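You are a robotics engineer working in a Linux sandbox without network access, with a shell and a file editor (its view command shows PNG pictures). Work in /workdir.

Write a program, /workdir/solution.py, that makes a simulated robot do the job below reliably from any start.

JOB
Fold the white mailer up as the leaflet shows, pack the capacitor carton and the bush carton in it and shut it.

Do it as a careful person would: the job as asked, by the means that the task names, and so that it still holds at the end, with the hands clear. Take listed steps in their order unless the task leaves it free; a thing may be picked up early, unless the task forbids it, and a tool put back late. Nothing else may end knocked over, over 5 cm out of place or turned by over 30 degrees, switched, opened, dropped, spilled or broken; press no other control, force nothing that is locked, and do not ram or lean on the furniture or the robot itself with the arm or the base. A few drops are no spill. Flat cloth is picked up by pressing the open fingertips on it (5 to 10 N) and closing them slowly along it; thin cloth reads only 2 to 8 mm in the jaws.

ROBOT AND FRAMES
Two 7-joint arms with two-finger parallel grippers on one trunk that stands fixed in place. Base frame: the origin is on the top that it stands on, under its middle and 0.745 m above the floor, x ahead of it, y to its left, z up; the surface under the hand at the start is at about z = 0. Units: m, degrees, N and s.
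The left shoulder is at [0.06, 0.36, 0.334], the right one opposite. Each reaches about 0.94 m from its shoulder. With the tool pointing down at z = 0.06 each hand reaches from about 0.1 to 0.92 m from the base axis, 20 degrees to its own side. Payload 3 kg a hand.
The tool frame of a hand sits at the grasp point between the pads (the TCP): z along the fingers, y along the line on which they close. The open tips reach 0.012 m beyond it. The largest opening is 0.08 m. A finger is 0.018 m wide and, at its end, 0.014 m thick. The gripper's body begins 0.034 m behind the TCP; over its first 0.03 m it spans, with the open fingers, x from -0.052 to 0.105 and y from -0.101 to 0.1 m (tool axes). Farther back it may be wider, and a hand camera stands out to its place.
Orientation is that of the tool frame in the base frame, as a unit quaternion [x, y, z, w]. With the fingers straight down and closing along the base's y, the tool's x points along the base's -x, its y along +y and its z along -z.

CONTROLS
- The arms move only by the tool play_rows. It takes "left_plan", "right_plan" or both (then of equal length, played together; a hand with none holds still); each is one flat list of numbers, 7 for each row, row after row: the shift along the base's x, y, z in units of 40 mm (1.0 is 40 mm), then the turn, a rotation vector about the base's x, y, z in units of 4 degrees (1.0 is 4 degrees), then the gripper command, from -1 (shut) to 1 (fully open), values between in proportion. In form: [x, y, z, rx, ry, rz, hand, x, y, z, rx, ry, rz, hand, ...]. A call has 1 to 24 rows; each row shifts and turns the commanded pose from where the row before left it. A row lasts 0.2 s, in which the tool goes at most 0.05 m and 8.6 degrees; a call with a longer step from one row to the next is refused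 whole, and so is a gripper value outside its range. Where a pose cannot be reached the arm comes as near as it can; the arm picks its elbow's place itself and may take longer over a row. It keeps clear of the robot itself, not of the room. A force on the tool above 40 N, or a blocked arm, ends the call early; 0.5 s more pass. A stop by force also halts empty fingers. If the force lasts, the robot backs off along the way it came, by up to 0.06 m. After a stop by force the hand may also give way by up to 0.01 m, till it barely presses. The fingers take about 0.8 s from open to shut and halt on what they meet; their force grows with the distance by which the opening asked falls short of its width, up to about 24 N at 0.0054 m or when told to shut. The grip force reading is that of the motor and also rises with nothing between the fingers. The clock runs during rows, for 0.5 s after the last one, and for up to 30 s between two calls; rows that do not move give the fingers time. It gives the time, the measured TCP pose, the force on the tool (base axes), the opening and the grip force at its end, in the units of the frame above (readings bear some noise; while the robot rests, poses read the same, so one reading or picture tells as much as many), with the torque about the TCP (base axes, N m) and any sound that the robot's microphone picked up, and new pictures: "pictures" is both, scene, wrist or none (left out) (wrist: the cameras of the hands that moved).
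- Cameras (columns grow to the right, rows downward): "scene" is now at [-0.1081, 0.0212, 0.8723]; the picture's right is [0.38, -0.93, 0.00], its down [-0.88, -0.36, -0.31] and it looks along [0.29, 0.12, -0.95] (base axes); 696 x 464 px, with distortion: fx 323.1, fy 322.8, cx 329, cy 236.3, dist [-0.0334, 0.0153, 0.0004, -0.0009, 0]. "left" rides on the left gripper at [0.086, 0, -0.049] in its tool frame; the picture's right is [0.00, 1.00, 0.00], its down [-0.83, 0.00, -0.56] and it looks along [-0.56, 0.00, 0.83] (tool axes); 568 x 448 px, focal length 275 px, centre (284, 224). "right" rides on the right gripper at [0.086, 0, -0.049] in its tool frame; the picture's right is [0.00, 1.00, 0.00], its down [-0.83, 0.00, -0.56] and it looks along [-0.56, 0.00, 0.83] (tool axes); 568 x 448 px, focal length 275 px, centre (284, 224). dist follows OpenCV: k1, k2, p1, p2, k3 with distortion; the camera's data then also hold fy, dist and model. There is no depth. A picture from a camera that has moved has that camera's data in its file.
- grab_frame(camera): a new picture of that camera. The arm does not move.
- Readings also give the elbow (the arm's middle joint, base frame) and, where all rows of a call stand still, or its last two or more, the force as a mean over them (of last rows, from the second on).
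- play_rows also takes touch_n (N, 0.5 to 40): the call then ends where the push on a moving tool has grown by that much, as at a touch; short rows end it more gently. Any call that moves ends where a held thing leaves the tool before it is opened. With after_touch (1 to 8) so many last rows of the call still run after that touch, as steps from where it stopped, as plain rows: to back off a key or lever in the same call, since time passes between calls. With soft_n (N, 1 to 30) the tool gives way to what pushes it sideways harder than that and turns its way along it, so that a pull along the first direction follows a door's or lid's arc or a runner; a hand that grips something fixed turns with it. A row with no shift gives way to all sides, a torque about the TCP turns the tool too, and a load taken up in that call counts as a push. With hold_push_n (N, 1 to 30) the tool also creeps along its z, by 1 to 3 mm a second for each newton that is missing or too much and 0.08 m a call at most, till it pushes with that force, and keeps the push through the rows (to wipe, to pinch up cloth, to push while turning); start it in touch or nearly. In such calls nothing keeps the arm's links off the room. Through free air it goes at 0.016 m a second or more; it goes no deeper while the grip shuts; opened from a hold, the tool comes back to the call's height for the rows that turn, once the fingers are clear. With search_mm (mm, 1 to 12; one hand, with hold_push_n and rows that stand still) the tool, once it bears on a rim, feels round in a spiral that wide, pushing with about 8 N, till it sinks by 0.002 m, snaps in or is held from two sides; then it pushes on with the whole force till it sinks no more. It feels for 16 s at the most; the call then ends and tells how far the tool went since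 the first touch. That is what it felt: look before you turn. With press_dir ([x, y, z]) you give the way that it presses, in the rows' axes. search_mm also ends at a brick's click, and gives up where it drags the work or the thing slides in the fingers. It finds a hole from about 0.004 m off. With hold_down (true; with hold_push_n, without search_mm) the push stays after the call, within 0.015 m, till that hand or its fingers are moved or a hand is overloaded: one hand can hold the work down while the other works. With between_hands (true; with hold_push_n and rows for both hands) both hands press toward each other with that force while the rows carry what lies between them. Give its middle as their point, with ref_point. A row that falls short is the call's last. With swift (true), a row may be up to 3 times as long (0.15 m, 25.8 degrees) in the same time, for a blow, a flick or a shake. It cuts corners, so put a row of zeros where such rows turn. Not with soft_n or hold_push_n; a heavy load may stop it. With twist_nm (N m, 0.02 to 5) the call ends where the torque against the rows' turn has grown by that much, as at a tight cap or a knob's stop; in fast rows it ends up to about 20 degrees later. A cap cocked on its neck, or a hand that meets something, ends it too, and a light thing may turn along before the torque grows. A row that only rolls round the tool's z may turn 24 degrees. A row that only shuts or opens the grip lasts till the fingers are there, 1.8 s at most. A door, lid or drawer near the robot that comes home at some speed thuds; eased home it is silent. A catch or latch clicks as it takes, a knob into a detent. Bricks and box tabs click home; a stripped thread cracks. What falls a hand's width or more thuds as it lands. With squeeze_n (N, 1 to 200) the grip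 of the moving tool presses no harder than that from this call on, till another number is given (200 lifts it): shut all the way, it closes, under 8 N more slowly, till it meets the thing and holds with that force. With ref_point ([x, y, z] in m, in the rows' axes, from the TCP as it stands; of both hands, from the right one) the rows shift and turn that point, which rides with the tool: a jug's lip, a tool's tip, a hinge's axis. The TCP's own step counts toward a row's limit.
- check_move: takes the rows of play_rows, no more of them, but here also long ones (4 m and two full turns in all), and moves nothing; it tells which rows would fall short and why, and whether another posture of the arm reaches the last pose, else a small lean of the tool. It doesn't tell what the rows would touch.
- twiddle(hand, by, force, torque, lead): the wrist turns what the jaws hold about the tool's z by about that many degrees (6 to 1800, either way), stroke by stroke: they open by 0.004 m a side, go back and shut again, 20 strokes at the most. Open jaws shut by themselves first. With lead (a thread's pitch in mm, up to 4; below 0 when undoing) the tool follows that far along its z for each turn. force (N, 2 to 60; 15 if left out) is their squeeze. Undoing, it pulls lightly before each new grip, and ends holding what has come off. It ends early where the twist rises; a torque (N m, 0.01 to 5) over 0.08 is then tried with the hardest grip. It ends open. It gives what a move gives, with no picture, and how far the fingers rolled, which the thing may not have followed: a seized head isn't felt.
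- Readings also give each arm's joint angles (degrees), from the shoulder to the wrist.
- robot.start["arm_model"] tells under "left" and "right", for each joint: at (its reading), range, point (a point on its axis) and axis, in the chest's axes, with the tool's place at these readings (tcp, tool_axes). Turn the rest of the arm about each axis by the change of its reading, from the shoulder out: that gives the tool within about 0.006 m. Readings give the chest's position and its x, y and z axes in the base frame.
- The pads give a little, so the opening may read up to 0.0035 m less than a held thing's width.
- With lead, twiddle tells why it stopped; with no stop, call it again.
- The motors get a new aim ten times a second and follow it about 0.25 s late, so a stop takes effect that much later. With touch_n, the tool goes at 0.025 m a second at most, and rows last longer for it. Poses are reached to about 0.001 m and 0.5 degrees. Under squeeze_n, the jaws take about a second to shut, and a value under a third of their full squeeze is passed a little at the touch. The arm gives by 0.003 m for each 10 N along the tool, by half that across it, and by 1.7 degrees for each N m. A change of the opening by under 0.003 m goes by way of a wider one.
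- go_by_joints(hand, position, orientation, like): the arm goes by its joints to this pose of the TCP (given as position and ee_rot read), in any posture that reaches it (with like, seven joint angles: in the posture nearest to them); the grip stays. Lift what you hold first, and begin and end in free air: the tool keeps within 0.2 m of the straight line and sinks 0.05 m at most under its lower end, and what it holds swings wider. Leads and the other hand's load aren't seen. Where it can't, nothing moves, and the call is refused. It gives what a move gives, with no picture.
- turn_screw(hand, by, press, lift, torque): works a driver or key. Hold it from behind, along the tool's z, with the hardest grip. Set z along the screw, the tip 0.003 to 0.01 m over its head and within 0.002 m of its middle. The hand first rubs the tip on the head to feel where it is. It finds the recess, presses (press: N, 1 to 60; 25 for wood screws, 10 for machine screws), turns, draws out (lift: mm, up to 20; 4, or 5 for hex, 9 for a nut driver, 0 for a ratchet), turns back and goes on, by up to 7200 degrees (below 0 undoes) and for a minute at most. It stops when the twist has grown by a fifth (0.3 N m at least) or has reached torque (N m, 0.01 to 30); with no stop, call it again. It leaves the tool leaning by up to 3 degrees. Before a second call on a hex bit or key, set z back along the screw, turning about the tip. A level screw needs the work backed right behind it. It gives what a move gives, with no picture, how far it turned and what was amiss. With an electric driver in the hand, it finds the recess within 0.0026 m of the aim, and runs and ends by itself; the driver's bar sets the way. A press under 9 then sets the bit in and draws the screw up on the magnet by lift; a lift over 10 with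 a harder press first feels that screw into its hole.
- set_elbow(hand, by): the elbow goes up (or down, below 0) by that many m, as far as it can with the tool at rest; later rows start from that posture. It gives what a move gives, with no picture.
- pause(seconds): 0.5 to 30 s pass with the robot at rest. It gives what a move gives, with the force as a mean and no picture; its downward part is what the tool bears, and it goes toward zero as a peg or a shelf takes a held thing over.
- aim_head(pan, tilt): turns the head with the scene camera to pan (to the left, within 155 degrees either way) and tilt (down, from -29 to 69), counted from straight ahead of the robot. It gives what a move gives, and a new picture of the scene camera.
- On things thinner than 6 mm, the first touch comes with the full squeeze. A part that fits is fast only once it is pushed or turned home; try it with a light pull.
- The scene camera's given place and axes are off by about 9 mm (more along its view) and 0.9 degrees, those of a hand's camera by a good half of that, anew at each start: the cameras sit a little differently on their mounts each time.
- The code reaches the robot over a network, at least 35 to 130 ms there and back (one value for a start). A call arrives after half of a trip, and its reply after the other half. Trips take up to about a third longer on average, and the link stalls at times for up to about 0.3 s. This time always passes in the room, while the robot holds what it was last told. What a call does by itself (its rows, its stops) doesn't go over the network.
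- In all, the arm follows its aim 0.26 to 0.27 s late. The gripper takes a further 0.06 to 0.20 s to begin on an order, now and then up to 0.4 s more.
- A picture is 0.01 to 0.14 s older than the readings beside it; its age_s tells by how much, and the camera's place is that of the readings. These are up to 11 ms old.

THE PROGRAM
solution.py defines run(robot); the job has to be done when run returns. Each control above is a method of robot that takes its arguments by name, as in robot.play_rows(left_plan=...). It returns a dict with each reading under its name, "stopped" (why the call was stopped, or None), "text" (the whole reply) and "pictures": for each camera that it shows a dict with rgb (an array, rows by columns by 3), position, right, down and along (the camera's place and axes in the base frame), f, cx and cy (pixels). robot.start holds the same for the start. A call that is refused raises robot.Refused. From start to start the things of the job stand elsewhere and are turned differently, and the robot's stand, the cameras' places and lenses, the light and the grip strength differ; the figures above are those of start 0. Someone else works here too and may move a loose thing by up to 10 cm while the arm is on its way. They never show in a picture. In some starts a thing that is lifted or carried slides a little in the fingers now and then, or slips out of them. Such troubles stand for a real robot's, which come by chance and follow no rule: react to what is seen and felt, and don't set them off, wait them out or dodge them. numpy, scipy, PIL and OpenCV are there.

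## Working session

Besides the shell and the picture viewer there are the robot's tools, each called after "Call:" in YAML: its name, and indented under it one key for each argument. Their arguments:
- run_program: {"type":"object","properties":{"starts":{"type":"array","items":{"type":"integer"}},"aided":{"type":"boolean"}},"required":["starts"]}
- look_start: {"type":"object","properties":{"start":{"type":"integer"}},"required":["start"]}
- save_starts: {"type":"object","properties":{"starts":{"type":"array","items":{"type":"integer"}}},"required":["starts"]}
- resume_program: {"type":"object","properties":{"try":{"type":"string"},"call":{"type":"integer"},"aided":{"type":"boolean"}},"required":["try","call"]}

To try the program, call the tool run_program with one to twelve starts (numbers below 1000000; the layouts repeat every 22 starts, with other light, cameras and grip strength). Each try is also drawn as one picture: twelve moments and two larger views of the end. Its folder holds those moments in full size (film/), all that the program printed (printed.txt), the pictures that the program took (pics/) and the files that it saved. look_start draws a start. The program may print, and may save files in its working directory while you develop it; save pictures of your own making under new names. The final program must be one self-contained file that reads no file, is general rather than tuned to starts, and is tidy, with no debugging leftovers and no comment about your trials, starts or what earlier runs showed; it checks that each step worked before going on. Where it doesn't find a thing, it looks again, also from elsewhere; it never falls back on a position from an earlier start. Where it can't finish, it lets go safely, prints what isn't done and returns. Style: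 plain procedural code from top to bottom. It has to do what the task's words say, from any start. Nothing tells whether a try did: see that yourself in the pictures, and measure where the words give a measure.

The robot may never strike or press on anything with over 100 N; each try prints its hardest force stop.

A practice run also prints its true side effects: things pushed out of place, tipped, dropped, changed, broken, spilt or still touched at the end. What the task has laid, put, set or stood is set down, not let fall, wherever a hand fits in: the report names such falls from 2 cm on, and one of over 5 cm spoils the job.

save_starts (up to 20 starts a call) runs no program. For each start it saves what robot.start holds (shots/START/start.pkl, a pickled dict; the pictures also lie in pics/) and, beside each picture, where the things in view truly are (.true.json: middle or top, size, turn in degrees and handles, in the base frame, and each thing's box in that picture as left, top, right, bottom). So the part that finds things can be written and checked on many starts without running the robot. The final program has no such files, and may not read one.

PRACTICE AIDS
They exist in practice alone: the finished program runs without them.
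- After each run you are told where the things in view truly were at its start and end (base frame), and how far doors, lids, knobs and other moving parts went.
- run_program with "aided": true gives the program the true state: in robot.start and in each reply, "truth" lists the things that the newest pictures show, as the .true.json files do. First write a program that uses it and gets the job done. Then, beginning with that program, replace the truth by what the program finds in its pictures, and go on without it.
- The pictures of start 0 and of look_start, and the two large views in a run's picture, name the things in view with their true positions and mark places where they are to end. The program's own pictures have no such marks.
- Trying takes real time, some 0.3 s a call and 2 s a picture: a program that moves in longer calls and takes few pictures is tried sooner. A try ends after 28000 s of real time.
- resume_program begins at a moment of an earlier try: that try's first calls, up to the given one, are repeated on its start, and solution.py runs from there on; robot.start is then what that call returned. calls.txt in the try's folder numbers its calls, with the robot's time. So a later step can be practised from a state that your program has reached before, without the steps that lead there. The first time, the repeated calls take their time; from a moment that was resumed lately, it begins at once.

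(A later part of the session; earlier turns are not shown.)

View /tmp/m.png

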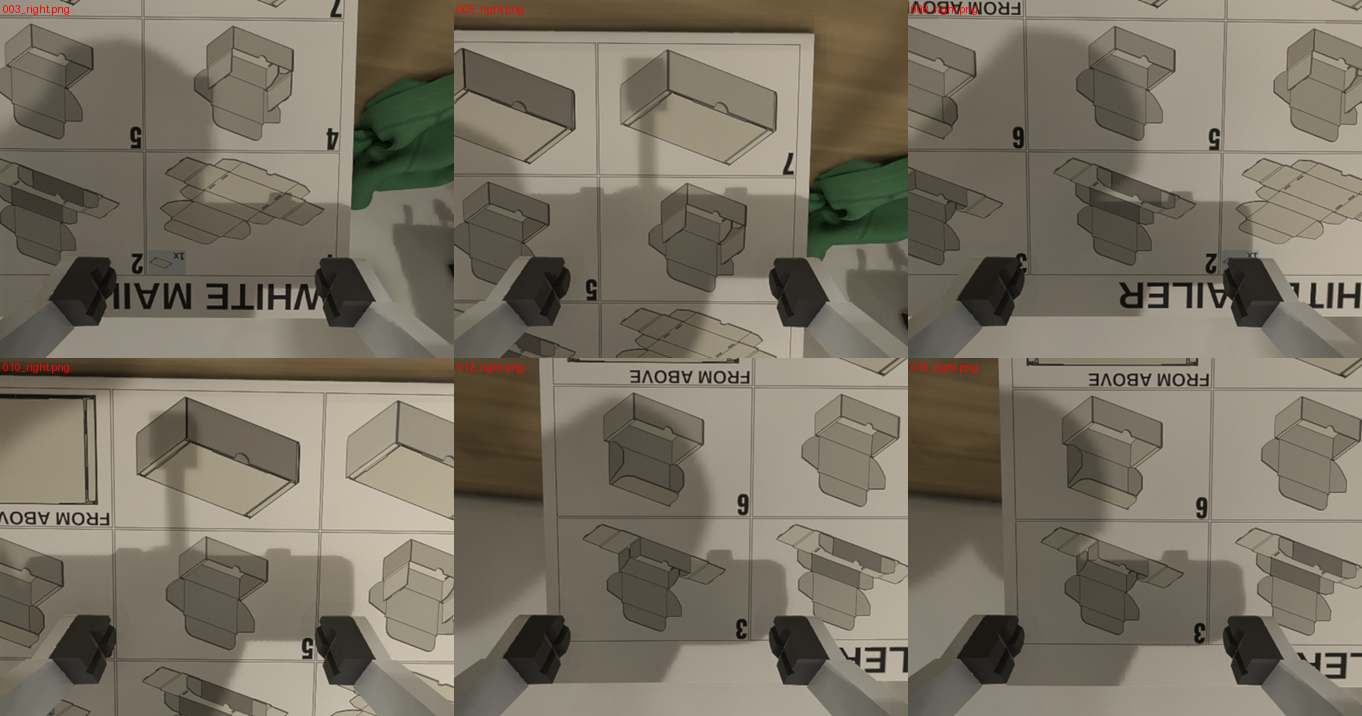

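View /workdir/runs/014_start0/film.png

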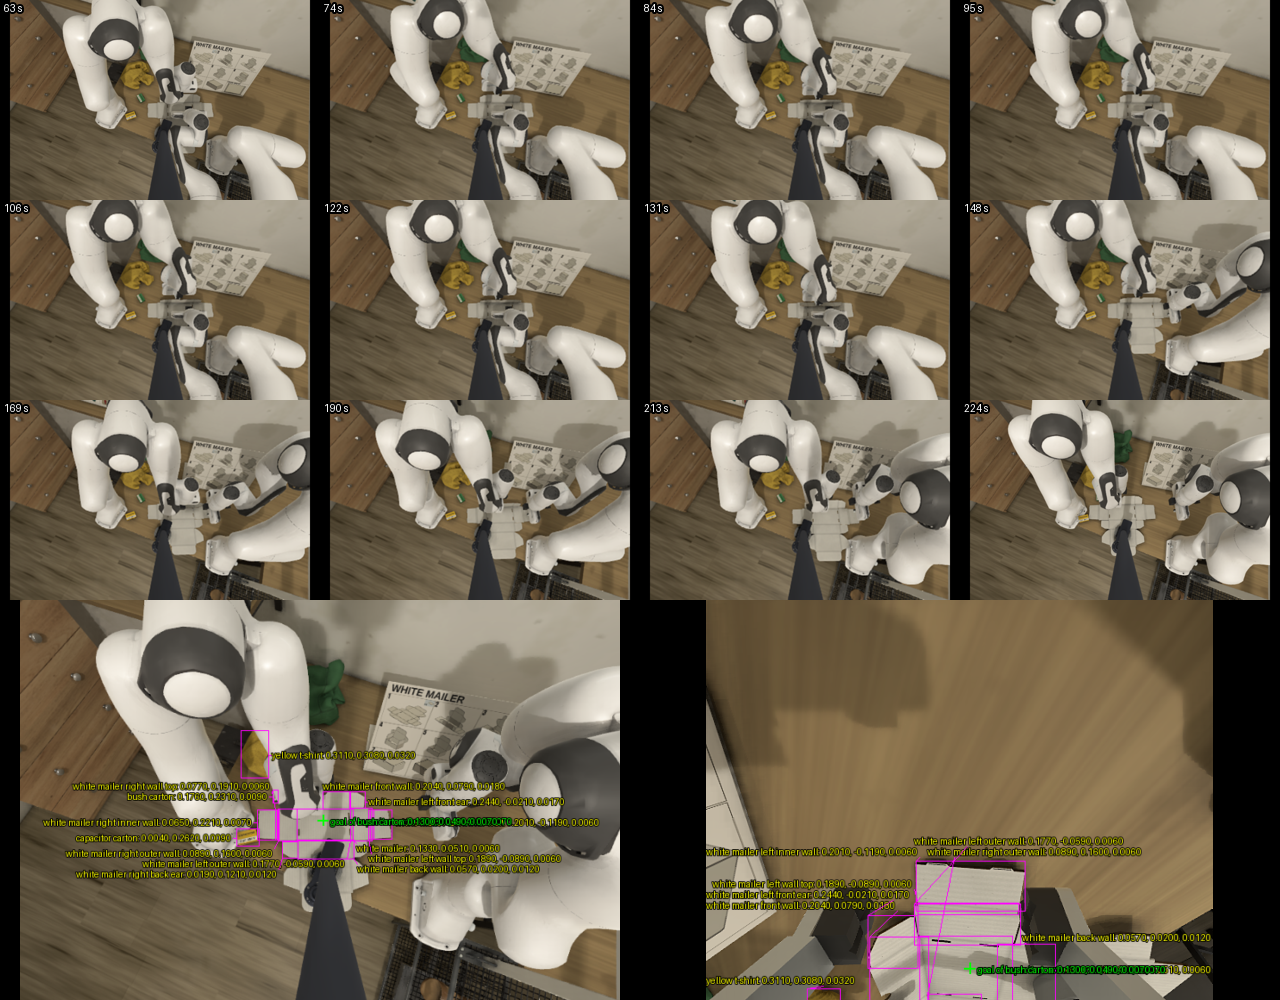

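```bash
cd /workdir
cat > dev/lib1.py <<'EOF'
import numpy as np, json, pickle, time
from scipy.spatial.transform import Rotation as Rot
np.set_printoptions(precision=1, suppress=True, linewidth=220)
S = {}
HANDS = ('left', 'right')
SIDE = {'left': 1, 'right': -1}
TIP = 12.3
def sind(a): return np.sin(np.radians(a))
def cosd(a): return np.cos(np.radians(a))
def wrap(a): return (a+180) % 360-180
def Rz(a): return Rot.from_euler('z', a, degrees=True).as_matrix()
def axes(q): return Rot.from_rotvec([-q[5], q[4], 0], degrees=True).as_matrix()@Rz(q[3])@np.diag([1., -1, -1])
def tcp(q): return (np.asarray(q[:3])-axes(q)[:, 2]*TIP)/1000
def measured(h, near=None):
    r = S['r']; R = Rot.from_quat(r[h+'_ee_rot']).as_matrix(); up = -R[:, 2]
    lean = up[:2]/max(np.hypot(*up[:2]), 1e-9)*np.degrees(np.arctan2(np.hypot(*up[:2]), up[2]))
    x = Rot.from_rotvec([lean[1], -lean[0], 0], degrees=True).apply(R[:, 0])
    near = S['c'][h][3] if near is None else near
    return np.r_[np.array(r[h+'_position'])*1000+R[:, 2]*TIP, near+wrap(np.degrees(np.arctan2(x[1], x[0]))-near), lean, r[h+'_width']*1000]
def begin(robot):
    S['robot'] = robot; S['T'] = {}
    note(robot.start); S['r'] = robot.pause(seconds=0.5); note(S['r']); S['c'] = {}
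    for h in HANDS:
        j = S['r'][h+'_joint angles']
        S['c'][h] = measured(h, SIDE[h]*(180-j[0]-j[2]+j[4]+j[6]))
        if S['r'][h+'_finger_force'] > 4: S['c'][h][6] = 0
    locate()
def note(r):
    S['seen'] = set()
    for t in r.get('truth', []):
        n = t['name'].replace('white mailer ', ''); S['T'][n] = t; S['seen'].add(n)
def locate():
    t = S['T']['white mailer']; S['box'] = np.array([t['centre'][0]*1000, t['centre'][1]*1000, wrap(t['yaw']-90)]); return S['box']
NAMES = [('F', 'front wall'), ('B', 'back wall'), ('lid', 'lid'), ('tuck', 'tuck flap'), ('|+ fe', 'right front ear'), ('be', 'right back ear'), ('o', 'right outer wall'), ('t', 'right wall top'), ('i', 'right inner wall'), ('w', 'right lid wing'),
         ('|- fe', 'left front ear'), ('be', 'left back ear'), ('o', 'left outer wall'), ('t', 'left wall top'), ('i', 'left inner wall'), ('w', 'left lid wing')]
def angles():
    T = S['T']; m = T['white mailer']; out = []
    for a, n in NAMES:
        if n in S['seen'] and abs(T[n]['now']) > 0.6: out.append(f"{a}={T[n]['now']:.0f}")
        elif a[0] == '|': out.append(a[:2])
    return ' '.join(out)+f" @{np.array(m['centre'])*1000} {wrap(m['yaw']-90):.0f} tilt {m.get('tilt')}"+('' if 'white mailer' in S['seen'] else '?')
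def B(x, y, z, az, lx=0, ly=0, gap=0, by=(0, 0, 0)):
    """hand pose in the base frame that puts the tool point `by` (from the fingertip centre, tool axes) at a box point"""
    bx, by_, yaw = S['box']; R = Rz(yaw)
    q = np.r_[R@[x, y, z]+[bx, by_, 0], az+yaw, (R@[lx, ly, 0])[:2], gap]
    q[:3] -= axes(q)@by
    return q
def inbox(q):
    bx, by, yaw = S['box']; R = Rz(-yaw)
    return np.r_[R@(q[:3]-[bx, by, 0]), q[3]-yaw, (R@[q[4], q[5], 0])[:2], q[6]]
def rows(h, way, step=30, turn=7):
    q = S['c'][h]; out = []
    for w in way:
        w = np.asarray(w, float)
        ang = np.hypot(w[3]-q[3], np.hypot(*(w-q)[4:6]))
        n = int(max(1, np.ceil(np.linalg.norm(tcp(w)-tcp(q))*1000/step-1e-6), np.ceil(ang/turn)))
        out += [q+(w-q)*k/n for k in range(1, n+1)]; q = w
    return out
def play(paths, rest=0, **kw):
    n = max(len(v) for v in paths.values())+rest
    paths = {h: list(v)+[v[-1]]*(n-len(v)) for h, v in paths.items()}
    size = int(np.ceil(n/np.ceil(n/24)))
    for i in range(0, n, size):
        plans = {}
        for h, v in paths.items():
            flat = []
            for q in v[i:i+size]:
                q0 = S['c'][h]
                flat += [*((tcp(q)-tcp(q0))/0.04), *(Rot.from_matrix(axes(q)@axes(q0).T).as_rotvec(degrees=True)/4), np.clip(q[6]/40-1, -1, 1)]
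                S['c'][h] = np.array(q)
            plans[h+'_plan'] = [float(x) for x in flat]
        S['r'] = S['robot'].play_rows(**plans, **kw); note(S['r'])
        odd = [l for l in S['r']['text'].split('\n') if any(w in l for w in ('short', 'sound', 'leant', 'click', 'heard', 'stopped'))]
        odd = [l[:200] for l in odd if 'as much as was asked' not in l]
        if odd: print('   !!', odd)
        if S['r']['stopped'] or 'out of reach' in S['r']['text']:
            for h in paths: S['c'][h][:6] = measured(h)[:6]
            return False
    return True
def go(h, *way, step=30, turn=7, rest=0, **kw): return play({h: rows(h, way, step, turn)}, rest, **kw)
def up(q, z):
    q = np.array(q); q[2] = z; return q
def alter(h, **kw):
    q = S['c'][h].copy()
    for k, v in kw.items(): q[['x', 'y', 'z', 'az', 'lx', 'ly', 'gap'].index(k)] = v
    return q
def joints(h, q, like=None):
    kw = {} if like is None else {'like': [float(v) for v in like]}
    S['r'] = S['robot'].go_by_joints(hand=h, position=[float(v) for v in tcp(q)], orientation=[float(v) for v in Rot.from_matrix(axes(q)).as_quat()], **kw); note(S['r'])
    S['c'][h][:6] = q[:6]
    if S['r']['stopped']: print('   !!', S['r']['stopped']); S['c'][h][:6] = measured(h)[:6]
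def grab(h):
    r = S['robot'].grab_frame(camera=h); note(r); return r
def force(h): return Rz(-S['box'][2])@np.array(S['r'].get(h+'_mean force', S['r'][h+'_ft_force']))
def show(h, tag='', J=False):
    m = measured(h)
    print(tag, h[0], inbox(m)[:3], 'e', (inbox(m)-inbox(S['c'][h]))[:3], 'F', force(h), f'w{m[6]:.0f}', angles(), *(['J', np.round(S['r'][h+'_joint angles']).astype(int)] if J else []))
EOF
cat dev/lib1.py > solution.py; cat >> solution.py <<'EOF'
def run(robot):
    begin(robot)
    go('right', [400,-330,330,-180,0,0,0])
    h='left'
    def drag(d, az=90, depth=3):
        locate()
        q=B(0,0,3-depth,az,gap=80)
        go(h, up(q,25)); go(h, up(q,6), step=6); go(h, q, step=1.2, rest=2); show(h,'down')
        go(h, q+[d[0],d[1],0,d[2],0,0,0], step=6, turn=4, rest=2); show(h,f'drag {np.array(d)}', True)
        go(h, alter(h,z=25), step=8)
    go(h, B(0,0,150,90,gap=80))
    drag([0,0,-40]); drag([0,0,40], depth=6); drag([0,-30,-30],0)
    for k in range(4):
        e=np.array([190,-90,0])-locate()
        if abs(e).max()<2.5 and abs(e[2])<1.5: break
        drag(e/0.65)
    go(h, alter(h,z=100))
    grab('left')
EOF
```

```text
(no output)
```

Call:
run_program:
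  starts: [0]
  aided: true

```text
start 0: the program ran to its end; ended at 63 s after 40 calls; force stops 6, the hardest at 40 N; side effects: none; picture: runs/015_start0/film.png
truly, at the start (base frame, m): white mailer middle [0.19, -0.055, 0.002], turned 111.0 degrees; capacitor carton middle [0.035, 0.228, 0.009], turned -47.0 degrees; white mailer inside top [0.187, -0.057, 0.003], turned 111.0 degrees; bush carton middle [0.17, 0.215, 0.009], turned -129.0 degrees; mailer leaflet middle [0.495, -0.199, 0.133], turned -80.0 degrees; yellow t-shirt middle [0.311, 0.308, 0.032], its own corners (two of the hem, then the upper outer ends) [[0.29, 0.365, 0.001], [0.337, 0.315, 0.001], [0.301, 0.202, 0.004], [0.275, 0.28, 0.001]], the middle of its top edge [0.278, 0.293, 0.059], 18% lying open; switch base leaflet middle [0.579, 0.662, 0.468], turned -90.0 degrees; green shorts middle [0.601, 0.264, 0.031], its own corners (two of the hem, then the upper outer ends) [[0.638, 0.233, 0.001], [0.675, 0.33, 0.002], [0.484, 0.33, 0.002], [0.559, 0.211, 0.002]], the middle of its top edge [0.5, 0.178, 0.001], 22% lying open; white mailer left front ear middle [0.304, -0.127, 0.002], turned to -0.0 degrees (shut 90.0, open 0.0); white mailer front wall middle [0.267, -0.026, 0.002], turned to 0.0 degrees (shut 90.0, open 0.0); white mailer right front ear middle [0.227, 0.075, 0.002], turned to -0.0 degrees (shut 90.0, open 0.0); white mailer left outer wall middle [0.233, -0.165, 0.002], turned to -0.0 degrees (shut 90.0, open 0.0); white mailer left wall top middle [0.245, -0.196, 0.002], turned to 0.0 degrees (shut 90.0, open 0.0); white mailer left inner wall middle [0.256, -0.226, 0.002], turned to 0.0 degrees (shut 90.0, open 0.0)
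truly, at the end (base frame, m): white mailer middle [0.191, -0.065, 0.002], turned 106.0 degrees; capacitor carton middle [0.035, 0.228, 0.009], turned -47.0 degrees; white mailer inside top [0.187, -0.066, 0.003], turned 106.0 degrees; bush carton middle [0.17, 0.215, 0.009], turned -129.0 degrees; white mailer front wall middle [0.269, -0.042, 0.002], turned to 0.1 degrees (shut 90.0, open 0.0); white mailer back wall middle [0.112, -0.087, 0.002], turned to -0.0 degrees (shut 90.0, open 0.0); white mailer right outer wall middle [0.158, 0.049, 0.002], turned to 0.0 degrees (shut 90.0, open 0.0); white mailer left outer wall middle [0.223, -0.178, 0.002], turned to 0.0 degrees (shut 90.0, open 0.0); white mailer right front ear middle [0.239, 0.061, 0.002], turned to 0.0 degrees (shut 90.0, open 0.0); white mailer right back ear middle [0.084, 0.017, 0.002], turned to 0.1 degrees (shut 90.0, open 0.0); white mailer left front ear middle [0.298, -0.146, 0.002], turned to 0.0 degrees (shut 90.0, open 0.0); white mailer left back ear middle [0.143, -0.191, 0.002], turned to 0.0 degrees (shut 90.0, open 0.0); white mailer right wall top middle [0.149, 0.08, 0.002], turned to -0.0 degrees (shut 90.0, open 0.0); white mailer left wall top middle [0.232, -0.21, 0.002], turned to -0.0 degrees (shut 90.0, open 0.0); white mailer lid middle [0.035, -0.11, 0.002], turned to 0.0 degrees (shut 90.0, open 0.0); white mailer right inner wall middle [0.14, 0.111, 0.002], turned to -0.0 degrees (shut 90.0, open 0.0)
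truly, parts that move: white mailer left front ear turns from 90 (shut) to 0 (open) degrees: -0 at the start, -0 to -0 on the way, 0 at the end; white mailer front wall turns from 90 (shut) to 0 (open) degrees: 0 at the start, 0 to 0.1 on the way, 0.1 at the end; white mailer right front ear turns from 90 (shut) to 0 (open) degrees: -0 at the start, -0 to -0 on the way, 0 at the end; white mailer left outer wall turns from 90 (shut) to 0 (open) degrees: -0 at the start, -0 to -0 on the way, 0 at the end; white mailer left wall top turns from 90 (shut) to 0 (open) degrees: 0 at the start, 0 to 0 on the way, -0 at the end; white mailer left inner wall turns from 90 (shut) to 0 (open) degrees: 0 at the start, 0 to 0 on the way, -0 at the end; white mailer left back ear turns from 90 (shut) to 0 (open) degrees: 0 at the start, 0 to 0 on the way, 0 at the end; white mailer back wall turns from 90 (shut) to 0 (open) degrees: -0 at the start, -0 to -0 on the way, -0 at the end
0 J [ 43  27  22 144 -43  14  -4]
down l [ 1.2 -0.2  2.8] e [ 1.2 -0.2  5.8] F [ 0.4  6.7 19.9] w80 |+ |- @[191. -54.   2.] 18 tilt 0
   !! ['stopped in row 2 (left hand): the force on the tool passed its limit at 40 N (the readings are from after the stop); the commanded pose is now the measured one']
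drag [ 0  0 40] l [ 1.  -0.2  3.1] e [0. 0. 0.] F [-0.5  0.9  0.5] w80 |+ |- @[191. -54.   2.] 18 tilt 0 J [ 50  26  15 145 -34  12  26]
down l [-0.  -1.   2.9] e [-0.  -1.   2.9] F [2.4 3.3 9.6] w80 |+ |- @[191. -54.   2.] 18 tilt 0
   !! ['stopped in row 3 (left hand): the force on the tool passed its limit at 40 N (the readings are from after the stop); the commanded pose is now the measured one']
drag [  0 -30 -30] l [-2.  -3.4  3.4] e [0. 0. 0.] F [0.1 0.2 0.4] w80 |+ |- @[190. -55.   2.] 18 tilt 0 J [ 32  31  32 142 -54  19 -53]
down l [-0.1  0.1  2.9] e [-0.1  0.1  2.9] F [-0.2  4.1 11.6] w80 |+ |- @[190. -55.   2.] 18 tilt 0
   !! ['stopped in row 3 (left hand): the force on the tool passed its limit at 40 N (the readings are from after the stop); the commanded pose is now the measured one']
drag [  0.  -53.8 -27.7] l [-1.  -4.1  3.2] e [0. 0. 0.] F [-0.4 -0.2 -0.1] w80 |+ |- @[190. -57.   2.] 17 tilt 0 J [ 50  26  16 144 -34  13  24]
down l [ 0.  -0.6  2.9] e [ 0.  -0.6  2.9] F [-2.   2.9  8.6] w80 |+ |- @[190. -57.   2.] 17 tilt 0
   !! ['stopped in row 5 (left hand): the force on the tool passed its limit at 40 N (the readings are from after the stop); the commanded pose is now the measured one']
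drag [  0.  -50.8 -26.2] l [ -6.2 -19.8   3. ] e [0. 0. 0.] F [1.  0.5 0.8] w80 |+ |- @[191. -63.   2.] 16 tilt 0 J [ 48  28  19 141 -36  15  16]
down l [-0.4  0.1  3.1] e [-0.4  0.1  3.1] F [-0.2  2.5  9.2] w80 |+ |- @[191. -63.   2.] 16 tilt 0
   !! ['stopped in row 2 (left hand): the force on the tool passed its limit at 40 N (the readings are from after the stop); the commanded pose is now the measured one']
drag [ -1.5 -41.5 -24.6] l [-0.7 -2.2  3. ] e [0. 0. 0.] F [-0.2  0.2  0.2] w80 |+ |- @[191. -64.   2.] 16 tilt 0 J [ 50  27  16 143 -34  13  23]
down l [0.1 0.  2.9] e [0.1 0.  2.9] F [ 0.9  3.7 12.2] w80 |+ |- @[191. -64.   2.] 16 tilt 0
   !! ['stopped in row 2 (left hand): the force on the tool passed its limit at 40 N (the readings are from after the stop); the commanded pose is now the measured one']
drag [ -1.5 -40.  -24.6] l [-0.5 -0.5  2.9] e [0. 0. 0.] F [0.4 0.6 0.8] w80 |+ |- @[191. -65.   2.] 16 tilt 0 J [ 50  27  16 143 -34  13  24]
```

```bash
cd /workdir && cat dev/lib1.py > solution.py; cat >> solution.py <<'EOF'
def run(robot):
    begin(robot)
    go('right', [400,-330,330,-180,0,0,0])
    h='left'
    def drag(d, az=90, depth=3, step=6, turn=4, ly=0, **kw):
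        b0=locate().copy()
        q=B(0,0,3-depth+9*abs(sind(ly)),az,ly=ly,gap=80)
        go(h, up(q,25)); go(h, up(q,q[2]+depth+3), step=6); go(h, q, step=1.2, rest=2); F0=force(h); m0=measured(h)
        L=rows(h,[q+[d[0],d[1],0,d[2],0,0,0]],step,turn)
        for w in L: w[4:6]=(Rz(w[3]-q[3])@[q[4],q[5],0])[:2]
        ok=play({h:L}, **kw)
        print(ok, d, depth, step, turn, ly, kw, 'F', F0, force(h), 'hand', (measured(h)-m0)[:4], 'box', locate()-b0)
        S['c'][h][:6]=measured(h)[:6] if not ok else S['c'][h][:6]
        go(h, alter(h,z=25), step=8)
        if kw: S['c'][h][:6]=measured(h)[:6]
    go(h, B(0,0,150,90,gap=80))
    drag([0,0,-24],depth=1); drag([0,0,24],depth=1,turn=1); drag([0,0,-24],depth=3,turn=1)
    drag([0,0,24],ly=10); drag([0,0,-24],ly=10,depth=1.5); drag([0,0,24],ly=-20,depth=1.5)
    drag([0,-40,0],depth=1.5); drag([0,40,0],depth=1.5,step=2); drag([0,-40,0],ly=-20);  drag([0,40,0],ly=-20)
    drag([0,0,-24],depth=1,hold_push_n=5); drag([0,-40,24],depth=1,hold_push_n=5); drag([0,40,-24],depth=1,hold_push_n=3,step=3,turn=2)
EOF
```

```text
(no output)
```

Call:
run_program:
  starts: [0]
  aided: true

```text
start 0: the program ran to its end; ended at 113 s after 68 calls; force stops 2, the hardest at 40 N; side effects: none; picture: runs/016_start0/film.png
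truly, at the start (base frame, m): white mailer middle [0.19, -0.055, 0.002], turned 111.0 degrees; capacitor carton middle [0.035, 0.228, 0.009], turned -47.0 degrees; white mailer inside top [0.187, -0.057, 0.003], turned 111.0 degrees; bush carton middle [0.17, 0.215, 0.009], turned -129.0 degrees; mailer leaflet middle [0.495, -0.199, 0.133], turned -80.0 degrees; yellow t-shirt middle [0.311, 0.308, 0.032], its own corners (two of the hem, then the upper outer ends) [[0.29, 0.365, 0.001], [0.337, 0.315, 0.001], [0.301, 0.202, 0.004], [0.275, 0.28, 0.001]], the middle of its top edge [0.278, 0.293, 0.059], 18% lying open; switch base leaflet middle [0.579, 0.662, 0.468], turned -90.0 degrees; green shorts middle [0.601, 0.264, 0.031], its own corners (two of the hem, then the upper outer ends) [[0.638, 0.233, 0.001], [0.675, 0.33, 0.002], [0.484, 0.33, 0.002], [0.559, 0.211, 0.002]], the middle of its top edge [0.5, 0.178, 0.001], 22% lying open; white mailer left front ear middle [0.304, -0.127, 0.002], turned to -0.0 degrees (shut 90.0, open 0.0); white mailer front wall middle [0.267, -0.026, 0.002], turned to 0.0 degrees (shut 90.0, open 0.0); white mailer right front ear middle [0.227, 0.075, 0.002], turned to -0.0 degrees (shut 90.0, open 0.0); white mailer left outer wall middle [0.233, -0.165, 0.002], turned to -0.0 degrees (shut 90.0, open 0.0); white mailer left wall top middle [0.245, -0.196, 0.002], turned to 0.0 degrees (shut 90.0, open 0.0); white mailer left inner wall middle [0.256, -0.226, 0.002], turned to 0.0 degrees (shut 90.0, open 0.0)
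truly, at the end (base frame, m): white mailer middle [0.191, -0.03, 0.002], turned 111.0 degrees; capacitor carton middle [0.035, 0.228, 0.009], turned -47.0 degrees; white mailer inside top [0.188, -0.031, 0.003], turned 111.0 degrees; bush carton middle [0.17, 0.215, 0.009], turned -129.0 degrees; white mailer front wall middle [0.268, 0.0, 0.002], turned to 0.0 degrees (shut 90.0, open 0.0); white mailer right outer wall middle [0.148, 0.08, 0.002], turned to 0.0 degrees (shut 90.0, open 0.0); white mailer back wall middle [0.115, -0.06, 0.002], turned to 0.0 degrees (shut 90.0, open 0.0); white mailer right wall top middle [0.136, 0.11, 0.002], turned to 0.0 degrees (shut 90.0, open 0.0); white mailer right back ear middle [0.077, 0.041, 0.002], turned to 0.1 degrees (shut 90.0, open 0.0); white mailer left outer wall middle [0.235, -0.14, 0.002], turned to 0.1 degrees (shut 90.0, open 0.0); white mailer left front ear middle [0.306, -0.101, 0.002], turned to 0.0 degrees (shut 90.0, open 0.0); white mailer right inner wall middle [0.125, 0.141, 0.002], turned to 0.0 degrees (shut 90.0, open 0.0); white mailer left back ear middle [0.156, -0.16, 0.002], turned to 0.1 degrees (shut 90.0, open 0.0); white mailer lid middle [0.04, -0.089, 0.002], turned to -0.0 degrees (shut 90.0, open 0.0); white mailer left wall top middle [0.247, -0.17, 0.002], turned to 0.0 degrees (shut 90.0, open 0.0); white mailer left inner wall middle [0.258, -0.2, 0.002], turned to 0.0 degrees (shut 90.0, open 0.0)
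truly, parts that move: white mailer left front ear turns from 90 (shut) to 0 (open) degrees: -0 at the start, -0 to 0.1 on the way, 0 at the end; white mailer front wall turns from 90 (shut) to 0 (open) degrees: 0 at the start, 0 to 0.1 on the way, 0 at the end; white mailer right front ear turns from 90 (shut) to 0 (open) degrees: -0 at the start, -0 to 0.1 on the way, 0.1 at the end; white mailer left outer wall turns from 90 (shut) to 0 (open) degrees: -0 at the start, -0 to 0.1 on the way, 0.1 at the end; white mailer left wall top turns from 90 (shut) to 0 (open) degrees: 0 at the start, 0 to 0 on the way, 0 at the end; white mailer left inner wall turns from 90 (shut) to 0 (open) degrees: 0 at the start, 0 to 0 on the way, 0 at the end; white mailer left back ear turns from 90 (shut) to 0 (open) degrees: 0 at the start, 0 to 0.1 on the way, 0.1 at the end; white mailer back wall turns from 90 (shut) to 0 (open) degrees: -0 at the start, -0 to -0 on the way, 0 at the end
True [0, 0, -24] 1 6 4 0 {} F [0.2 0.7 2.8] [-2.  -0.6  6.5] hand [  0.6  -0.1  -0.1 -24. ] box [ 1.  1. -1.]
True [0, 0, 24] 1 6 1 0 {} F [-0.1  1.   3.7] [ 0.4 -0.4  3.5] hand [-0.3  0.1 -0.  23.6] box [-2.  0.  2.]
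True [0, 0, -24] 3 6 1 0 {} F [ 3.3  3.8 12.4] [ 0.5  1.  12. ] hand [ -0.   -0.2   0.  -23.5] box [ 1. -1. -3.]
True [0, 0, 24] 3 6 4 10 {} F [ 0.2  2.8 10.8] [ 0.6 -0.   7.5] hand [ 1.8 -1.5  0.4 24. ] box [-1.  0.  3.]
True [0, 0, -24] 1.5 6 4 10 {} F [0.6 0.3 4.5] [-0.8 -1.   4.5] hand [ -0.2  -0.1   0.  -23.8] box [ 0.  3. -2.]
True [0, 0, 24] 1.5 6 4 -20 {} F [0.2 0.2 5.5] [-0.5  0.1  5. ] hand [ 0.3  0.8 -0.  23.9] box [1. 1. 2.]
   !! ['stopped in row 2 (left hand): the force on the tool passed its limit at 40 N (the readings are from after the stop); the commanded pose is now the measured one']
False [0, -40, 0] 1.5 6 4 0 {} F [3.  0.4 8.2] [-0.6  1.4  1.1] hand [-0.8 -2.   0.2  0. ] box [ 0. -1.  0.]
True [0, 40, 0] 1.5 2 4 0 {} F [0.8 0.8 4.7] [ 0.2 -0.7  3.8] hand [-0.8 39.6  0.   0. ] box [-1. 12.  1.]
True [0, -40, 0] 3 6 4 -20 {} F [-1.8  3.6 10.3] [ 1.3  5.  13.5] hand [ -0.2 -39.    0.   -0.1] box [  2. -21.  -1.]
True [0, 40, 0] 3 6 4 -20 {} F [3.  0.8 8.7] [-2.1 -2.  11.4] hand [ 0.5 38.5  0.2  0.1] box [ 0. 23.  1.]
True [0, 0, -24] 1 6 4 0 {'hold_push_n': 5} F [0.3 0.7 2.9] [-0.2 -0.6  2.7] hand [  0.1  -0.4  -0.  -23.7] box [ 0.  2. -1.]
   !! ['stopped in row 2 (left hand): the force on the tool passed its limit at 40 N (the readings are from after the stop); the commanded pose is now the measured one']
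False [0, -40, 24] 1 6 4 0 {'hold_push_n': 5} F [-1.1 -0.1  8.7] [-0.9 -0.1  1.9] hand [-0.1 -2.6  0.1  1.5] box [ 0. -2.  0.]
True [0, 40, -24] 1 3 2 0 {'hold_push_n': 3} F [-0.5  0.3  2.4] [-0.4 -1.5  3.5] hand [ -0.2  40.5   0.  -24. ] box [ 0.  8. -1.]
```

```bash
cd /workdir && cat dev/lib1.py > solution.py; cat >> solution.py <<'EOF'
def run(robot):
    begin(robot)
    go('right', [400,-330,330,-180,0,0,0])
    h='left'
    go(h, B(0,0,150,90,gap=41))
    for lean in (-35,-20):
        b0=locate().copy()
        P=lambda y,z,gap=41: B(0,y,z,90,ly=lean,gap=gap,by=(-9,0,0))
        go(h, P(72,25)); go(h, P(72,6), step=6); go(h, P(72,0.5), step=1.2, rest=2); show(h,'down')
        for y in (75,78,81,84,87,90,93,96,99): go(h, P(y,0.5), step=1.5, rest=2); show(h,y)
        go(h, P(99,0.5,0), rest=4); show(h,'shut')
        go(h, P(99,0.5,41), rest=2); go(h, P(99,30))
    # edge push, hovering
    for z in (1,-0.5):
        locate()
        P=lambda x,y,z: B(x,y,z,0,lx=-6,by=(-9,0,0))
        go(h, P(60,-160,30)); go(h, P(60,-160,4),step=6); go(h, P(60,-160,z),step=1.2,rest=2); show(h,'down',True)
        for x,y in ((40,-160),(15,-162)): go(h, P(x,y,z),step=6,rest=2); show(h,x)
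        go(h, alter(h,z=30))
EOF
```

```text
(no output)
```

Call:
run_program:
  starts: [0]
  aided: true

```text
start 0: the program ran to its end; ended at 71 s after 45 calls; force stops 1, the hardest at 40 N; side effects: none; picture: runs/017_start0/film.png
truly, at the start (base frame, m): white mailer middle [0.19, -0.055, 0.002], turned 111.0 degrees; capacitor carton middle [0.035, 0.228, 0.009], turned -47.0 degrees; white mailer inside top [0.187, -0.057, 0.003], turned 111.0 degrees; bush carton middle [0.17, 0.215, 0.009], turned -129.0 degrees; mailer leaflet middle [0.495, -0.199, 0.133], turned -80.0 degrees; yellow t-shirt middle [0.311, 0.308, 0.032], its own corners (two of the hem, then the upper outer ends) [[0.29, 0.365, 0.001], [0.337, 0.315, 0.001], [0.301, 0.202, 0.004], [0.275, 0.28, 0.001]], the middle of its top edge [0.278, 0.293, 0.059], 18% lying open; switch base leaflet middle [0.579, 0.662, 0.468], turned -90.0 degrees; green shorts middle [0.601, 0.264, 0.031], its own corners (two of the hem, then the upper outer ends) [[0.638, 0.233, 0.001], [0.675, 0.33, 0.002], [0.484, 0.33, 0.002], [0.559, 0.211, 0.002]], the middle of its top edge [0.5, 0.178, 0.001], 22% lying open; white mailer left front ear middle [0.304, -0.127, 0.002], turned to -0.0 degrees (shut 90.0, open 0.0); white mailer front wall middle [0.267, -0.026, 0.002], turned to 0.0 degrees (shut 90.0, open 0.0); white mailer right front ear middle [0.227, 0.075, 0.002], turned to -0.0 degrees (shut 90.0, open 0.0); white mailer left outer wall middle [0.233, -0.165, 0.002], turned to -0.0 degrees (shut 90.0, open 0.0); white mailer left wall top middle [0.245, -0.196, 0.002], turned to 0.0 degrees (shut 90.0, open 0.0); white mailer left inner wall middle [0.256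, -0.226, 0.002], turned to 0.0 degrees (shut 90.0, open 0.0)
truly, at the end (base frame, m): white mailer middle [0.141, -0.029, 0.002], turned 97.0 degrees; capacitor carton middle [0.035, 0.228, 0.009], turned -47.0 degrees; white mailer inside top [0.137, -0.03, 0.003], turned 97.0 degrees; bush carton middle [0.17, 0.215, 0.009], turned -129.0 degrees; white mailer left wall top middle [0.16, -0.179, 0.002], turned to 0.0 degrees (shut 90.0, open 0.0); white mailer left inner wall middle [0.165, -0.211, 0.002], turned to 0.0 degrees (shut 90.0, open 0.0); white mailer left outer wall middle [0.156, -0.146, 0.002], turned to -0.0 degrees (shut 90.0, open 0.0); white mailer left back ear middle [0.075, -0.147, 0.002], turned to 0.0 degrees (shut 90.0, open 0.0); white mailer front wall middle [0.222, -0.019, 0.002], turned to 0.2 degrees (shut 90.0, open 0.0); white mailer back wall middle [0.06, -0.04, 0.002], turned to -0.0 degrees (shut 90.0, open 0.0); white mailer left lid wing middle [-0.008, -0.148, 0.002], turned to 0.0 degrees (shut 90.0, open 0.0); mailer leaflet middle [0.495, -0.199, 0.133], turned -80.0 degrees; white mailer right front ear middle [0.207, 0.088, 0.002], turned to 0.1 degrees (shut 90.0, open 0.0); white mailer lid middle [-0.02, -0.05, 0.002], turned to -0.0 degrees (shut 90.0, open 0.0); white mailer right outer wall middle [0.126, 0.088, 0.002], turned to 0.0 degrees (shut 90.0, open 0.0); white mailer right back ear middle [0.047, 0.067, 0.002], turned to 0.1 degrees (shut 90.0, open 0.0)
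truly, parts that move: white mailer left front ear turns from 90 (shut) to 0 (open) degrees: -0 at the start, -0 to -0 on the way, 0 at the end; white mailer front wall turns from 90 (shut) to 0 (open) degrees: 0 at the start, 0 to 0.2 on the way, 0.2 at the end; white mailer right front ear turns from 90 (shut) to 0 (open) degrees: -0 at the start, -0 to 0.1 on the way, 0.1 at the end; white mailer left outer wall turns from 90 (shut) to 0 (open) degrees: -0 at the start, -0 to 0.1 on the way, -0 at the end; white mailer left wall top turns from 90 (shut) to 0 (open) degrees: 0 at the start, 0 to 0 on the way, 0 at the end; white mailer left inner wall turns from 90 (shut) to 0 (open) degrees: 0 at the start, 0 to 0 on the way, 0 at the end; white mailer left back ear turns from 90 (shut) to 0 (open) degrees: 0 at the start, 0 to 0 on the way, 0 at the end; white mailer back wall turns from 90 (shut) to 0 (open) degrees: -0 at the start, -0 to 0.1 on the way, -0 at the end
.1  2.5] F [-0.3 -2.5  7. ] w41 |+ |- @[187. -46.   2.] 22 tilt 0
90 l [-0.1 95.5  7.8] e [-0.1 -1.8  2.1] F [ 0.1 -2.9  6.3] w41 |+ |- @[186. -44.   2.] 22 tilt 0
93 l [ 0.1 97.7  8. ] e [ 0.1 -2.7  2.3] F [-0.1 -4.3  8.8] w41 |+ |- @[186. -42.   2.] 22 tilt 0
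96 l [ -0.1 100.6   8. ] e [-0.1 -2.8  2.3] F [-0.  -3.8  8.9] w41 |+ |- @[185. -40.   2.] 22 tilt 0
99 l [ -0.2 103.5   7.9] e [-0.2 -2.9  2.2] F [ 0.4 -5.1 12.2] w41 |+ |- @[184. -38.   2.] 22 tilt 0
shut l [  0.5 105.3   7.5] e [ 0.5 -1.1  1.9] F [ 0.2 -2.2 13.4] w0 |+ |- @[184. -37.   2.] 22 tilt 0
down l [ 1.5 80.4  5.8] e [ 1.5 -0.1  2.3] F [ 0.3  3.4 11.4] w41 |+ |- @[185. -37.   2.] 22 tilt 0
75 l [ 1.1 80.8  5.8] e [ 1.1 -2.7  2.2] F [ 2.7 -2.7  8.8] w41 |+ |- @[184. -37.   2.] 22 tilt 0
78 l [ 1.2 83.9  5.7] e [ 1.2 -2.6  2.1] F [-0.2 -2.9  8. ] w41 |+ |- @[184. -35.   2.] 22 tilt 0
81 l [ 1.2 87.   5.7] e [ 1.2 -2.5  2.1] F [-0.2 -3.2  7.6] w41 |+ |- @[183. -33.   2.] 22 tilt 0
84 l [ 1.2 89.7  5.8] e [ 1.2 -2.8  2.2] F [-0.1 -3.6  8.4] w41 |+ |- @[182. -31.   2.] 22 tilt 0
87 l [ 0.8 93.   5.9] e [ 0.8 -2.4  2.3] F [ 1.4 -3.7  8.2] w41 |+ |- @[181. -28.   2.] 22 tilt 0
90 l [ 0.6 97.   5.8] e [ 0.6 -1.5  2.2] F [-0.2 -3.5  8.6] w41 |+ |- @[180. -26.   2.] 22 tilt 0
93 l [ 0.7 99.3  5.7] e [ 0.7 -2.2  2.1] F [-0.3 -3.9  8.6] w41 |+ |- @[180. -24.   2.] 22 tilt 0
96 l [  1.5 102.4   5.7] e [ 1.5 -2.   2.1] F [ 0.6 -3.8  8.8] w41 |+ |- @[179. -22.   2.] 22 tilt 0
99 l [  0.9 104.7   5.7] e [ 0.9 -2.7  2.1] F [ 1.2 -3.9 11.6] w41 |+ |- @[178. -21.   2.] 23 tilt 0
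   !! ['stopped in row 1 (left hand): the force on the tool passed its limit at 40 N (the readings are from after the stop); the commanded pose is now the measured one']
shut l [  0.8 107.4   6.2] e [0. 0. 0.] F [-0.3 -2.6 13.8] w18 |+ |- @[179. -20.   2.] 22 tilt 0
down l [  69.3 -160.9    1.5] e [ 0.4 -0.9 -0.5] F [-0.1  0.   0.1] w0 |+ |- @[179. -20.   2.] 22 tilt 0 J [ 35  40  28 119 -48  32 -58]
40 l [  48.8 -160.8    1.1] e [-0.2 -0.8 -0.9] F [ 0.  -0.4  0.3] w0 |+ |- @[172. -23.   2.] 19 tilt 0
15 l [  23.2 -163.3    1. ] e [-0.8 -1.3 -1. ] F [-0.2  0.   0.4] w0 |+ |- @[160. -27.   2.] 14 tilt 0
down l [  69.  -161.4    0.9] e [ 0.1 -1.4  0.4] F [-0.7  1.2  2.9] w0 |+ |- @[160. -27.   2.] 14 tilt 0 J [ 38  42  29 118 -50  33 -61]
40 l [  49.5 -160.8    1.1] e [ 0.5 -0.8  0.6] F [3.3 1.  4. ] w0 |+ |- @[155. -27.   2.] 12 tilt 0
15 l [  24.7 -165.2    1.1] e [ 0.8 -3.2  0.6] F [4.7 1.7 5.5] w0 |+ |- @[143. -30.   2.] 8 tilt 0
```

```bash
cd /workdir && cat dev/lib1.py > solution.py; cat >> solution.py <<'EOF'
def run(robot):
    begin(robot)
    go('right', [400,-330,330,-180,0,0,0])
    h='left'
    go(h, B(0,0,150,90,gap=41))
    for lean in (-35,):
        b0=locate().copy()
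        P=lambda y,z,gap=41: B(0,y,z,90,ly=lean,gap=gap,by=(-9,0,0))
        for y in (70,79,80,82,83,81):
            locate(); go(h, P(y,7), step=10); go(h, P(y,-0.5), step=1.5, rest=2); show(h,y); go(h,P(y,7))
        go(h, P(y,-0.5), step=1.5, rest=2)
        go(h, P(81,-0.5,0), rest=4); show(h,'shut')
        for d in ([0,0,-10],[0,-20,-10],[0,30,20]):
            way=[]
            for k in range(5): S['box']=S['box']+np.array(d)/5; way.append(P(81,-0.5,0))
            go(h,*way,rest=2); show(h,S['box'])
        go(h, alter(h,gap=41), rest=2); go(h, alter(h,z=40))
EOF
```

```text
(no output)
```

Call:
run_program:
  starts: [0]
  aided: true

```text
start 0: the program ran to its end; ended at 45 s after 28 calls; force stops 0; side effects: none; picture: runs/018_start0/film.png
truly, at the start (base frame, m): white mailer middle [0.19, -0.055, 0.002], turned 111.0 degrees; capacitor carton middle [0.035, 0.228, 0.009], turned -47.0 degrees; white mailer inside top [0.187, -0.057, 0.003], turned 111.0 degrees; bush carton middle [0.17, 0.215, 0.009], turned -129.0 degrees; mailer leaflet middle [0.495, -0.199, 0.133], turned -80.0 degrees; yellow t-shirt middle [0.311, 0.308, 0.032], its own corners (two of the hem, then the upper outer ends) [[0.29, 0.365, 0.001], [0.337, 0.315, 0.001], [0.301, 0.202, 0.004], [0.275, 0.28, 0.001]], the middle of its top edge [0.278, 0.293, 0.059], 18% lying open; switch base leaflet middle [0.579, 0.662, 0.468], turned -90.0 degrees; green shorts middle [0.601, 0.264, 0.031], its own corners (two of the hem, then the upper outer ends) [[0.638, 0.233, 0.001], [0.675, 0.33, 0.002], [0.484, 0.33, 0.002], [0.559, 0.211, 0.002]], the middle of its top edge [0.5, 0.178, 0.001], 22% lying open; white mailer left front ear middle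 [0.304, -0.127, 0.002], turned to -0.0 degrees (shut 90.0, open 0.0); white mailer front wall middle [0.267, -0.026, 0.002], turned to 0.0 degrees (shut 90.0, open 0.0); white mailer right front ear middle [0.227, 0.075, 0.002], turned to -0.0 degrees (shut 90.0, open 0.0); white mailer left outer wall middle [0.233, -0.165, 0.002], turned to -0.0 degrees (shut 90.0, open 0.0); white mailer left wall top middle [0.245, -0.196, 0.002], turned to 0.0 degrees (shut 90.0, open 0.0); white mailer left inner wall middle [0.256, -0.226, 0.002], turned to 0.0 degrees (shut 90.0, open 0.0)
truly, at the end (base frame, m): white mailer middle [0.188, -0.046, 0.002], turned 111.0 degrees; capacitor carton middle [0.035, 0.228, 0.009], turned -47.0 degrees; bush carton middle [0.17, 0.215, 0.009], turned -129.0 degrees; white mailer right outer wall middle [0.145, 0.065, 0.002], turned to 0.1 degrees (shut 90.0, open 0.0); white mailer right wall top middle [0.134, 0.095, 0.002], turned to -0.0 degrees (shut 90.0, open 0.0); white mailer right front ear middle [0.224, 0.084, 0.002], turned to 0.1 degrees (shut 90.0, open 0.0); white mailer right back ear middle [0.074, 0.026, 0.002], turned to 0.1 degrees (shut 90.0, open 0.0); white mailer right inner wall middle [0.122, 0.125, 0.002], turned to -0.0 degrees (shut 90.0, open 0.0); white mailer front wall middle [0.264, -0.016, 0.002], turned to 0.2 degrees (shut 90.0, open 0.0); white mailer back wall middle [0.111, -0.075, 0.002], turned to 0.0 degrees (shut 90.0, open 0.0); white mailer lid middle [0.036, -0.104, 0.002], turned to -0.0 degrees (shut 90.0, open 0.0); white mailer left outer wall middle [0.23, -0.156, 0.002], turned to -0.0 degrees (shut 90.0, open 0.0); white mailer left front ear middle [0.301, -0.118, 0.002],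 turned to 0.0 degrees (shut 90.0, open 0.0); white mailer left back ear middle [0.151, -0.175, 0.002], turned to 0.0 degrees (shut 90.0, open 0.0); white mailer left wall top middle [0.241, -0.187, 0.002], turned to 0.0 degrees (shut 90.0, open 0.0); white mailer left lid wing middle [0.071, -0.196, 0.002], turned to 0.0 degrees (shut 90.0, open 0.0)
truly, parts that move: white mailer left front ear turns from 90 (shut) to 0 (open) degrees: -0 at the start, -0 to -0 on the way, 0 at the end; white mailer front wall turns from 90 (shut) to 0 (open) degrees: 0 at the start, 0 to 0.2 on the way, 0.2 at the end; white mailer right front ear turns from 90 (shut) to 0 (open) degrees: -0 at the start, -0 to 0.1 on the way, 0.1 at the end; white mailer left outer wall turns from 90 (shut) to 0 (open) degrees: -0 at the start, -0 to -0 on the way, -0 at the end; white mailer left wall top turns from 90 (shut) to 0 (open) degrees: 0 at the start, 0 to 0 on the way, 0 at the end; white mailer left inner wall turns from 90 (shut) to 0 (open) degrees: 0 at the start, 0 to 0 on the way, 0 at the end; white mailer left back ear turns from 90 (shut) to 0 (open) degrees: 0 at the start, 0 to 0 on the way, 0 at the end; white mailer back wall turns from 90 (shut) to 0 (open) degrees: -0 at the start, -0 to 0.1 on the way, 0 at the end
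70 l [-0.1 78.   7.7] e [-0.1  0.6  3.1] F [-0.   4.5 14.8] w41 |+ |- @[190. -55.   2.] 21 tilt 0
79 l [ 0.6 87.4  5.6] e [0.6 1.  0.9] F [0.4 1.4 5.2] w41 |+ |- @[191. -56.   2.] 21 tilt 0
80 l [ 0.1 88.3  6. ] e [0.1 0.9 1.3] F [-0.   0.6  1.9] w41 |+ |- @[191. -56.   2.] 21 tilt 0
82 l [-0.2 89.1  6. ] e [-0.2 -0.3  1.3] F [-0.4 -0.   5.9] w41 |+ |- @[191. -56.   2.] 21 tilt 0
83 l [ 0.5 89.6  6.1] e [ 0.5 -0.8  1.4] F [ 2.  -0.3  8.2] w41 |+ |- @[191. -56.   2.] 21 tilt 0
81 l [ 0.1 88.7  5.4] e [0.1 0.3 0.7] F [-0.1  0.6  7. ] w41 |+ |- @[190. -56.   2.] 21 tilt 0
shut l [-0.5 87.8  5.8] e [-0.5 -0.5  1.1] F [0.  0.8 7.5] w31 |+ |- @[190. -56.   2.] 21 tilt 0
[190. -56.  11.] l [ 1.4 88.5  5.4] e [1.4 0.1 0.8] F [-0.5  0.7  5. ] w31 |+ |- @[192. -55.   2.] 11 tilt 0
[190. -76.   1.] l [-0.9 89.5  5.5] e [-0.9  1.2  0.8] F [-0.5  2.   5.1] w31 |+ |- @[189. -74.   2.] 1 tilt 0
[190. -46.  21.] l [-0.5 89.5  5.5] e [-0.5  1.1  0.9] F [ 1.3 -1.1  4.6] w31 |+ |- @[189. -45.   2.] 21 tilt 0
```

```bash
cd /workdir
cat > dev/s1.py <<'EOF'
def slot(s, f, z, gap): return B(0, 81*s, z, 90*f, ly=-35*f, gap=gap, by=(-9,0,0))
def place(goals, s=1, f=1):
    h='left'; locate()
    go(h, slot(s,f,120,41)); go(h, slot(s,f,7,41), step=20); go(h, slot(s,f,-0.5,41), step=1.5, rest=1); go(h, slot(s,f,-0.5,0), rest=3, squeeze_n=200); show(h,'slot',True)
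    way=[]
    for g in goals:
        b0=S['box'].copy(); d=np.array(g)-b0; n=int(max(np.hypot(*d[:2])/12, abs(d[2])/4))+1
        for k in range(1,n+1): S['box']=b0+d*k/n; way.append(slot(s,f,0.3,0))
    go(h,*way,rest=2); show(h,'placed',True)
    go(h, slot(s,f,0.3,41), rest=1); go(h, slot(s,f,8,41), step=3); go(h, slot(s,f,60,41)); locate()
EOF
cat dev/lib1.py dev/s1.py > solution.py; cat >> solution.py <<'EOF'
def run(robot):
    begin(robot)
    go('right', [400,-330,330,-180,0,0,80])
    place([(230,-40,0)])
    A,H='left','right'
    go(A, B(73,-30,100,90,gap=80))
    go(H, B(-100,-75,200,-180,gap=80)); show(H,'above',True)
    go(H, B(-100,-75,7,-180,gap=80)); go(H, B(-100,-75,-4.5,-180,gap=80), step=1.2, rest=2); show(H,'hold',True)
    P=lambda x,z,lx,gap: np.r_[B(x,-30,z,90,lx=lx,by=(0,40,0))[:6],gap]
    go(A, P(115,8,2)); go(A, P(115,0.3,2), step=1.2, rest=2); show(A,'down',True)
    grab('scene')
    go(A, P(115,0.3,2,) if 0 else P(115,0.3,2), rest=1) if 0 else None
EOF
python3 - <<'EOF'
s=open('/workdir/solution.py').read()
s=s.replace("P=lambda x,z,lx,gap:","P=lambda x,z,lx,gap=80:").replace("    go(A, P(115,0.3,2,) if 0 else P(115,0.3,2), rest=1) if 0 else None\n","""    go(A, P(115,0.3,2,0), rest=4, squeeze_n=5); show(A,'squeeze'); print(S['r']['left_finger_force'])
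    for z,lx in ((5,-1),(10,-4),(16,-7.5),(25,-7.5),(35,-7.5),(45,-5),(52,0)):
        go(A, P(115,z,lx,0), step=3, rest=2); show(A,z)
    go(A, P(115,70,0), rest=3); show(A,'rest')
""")
open('/workdir/solution.py','w').write(s)
EOF
```

```text
(no output)
```

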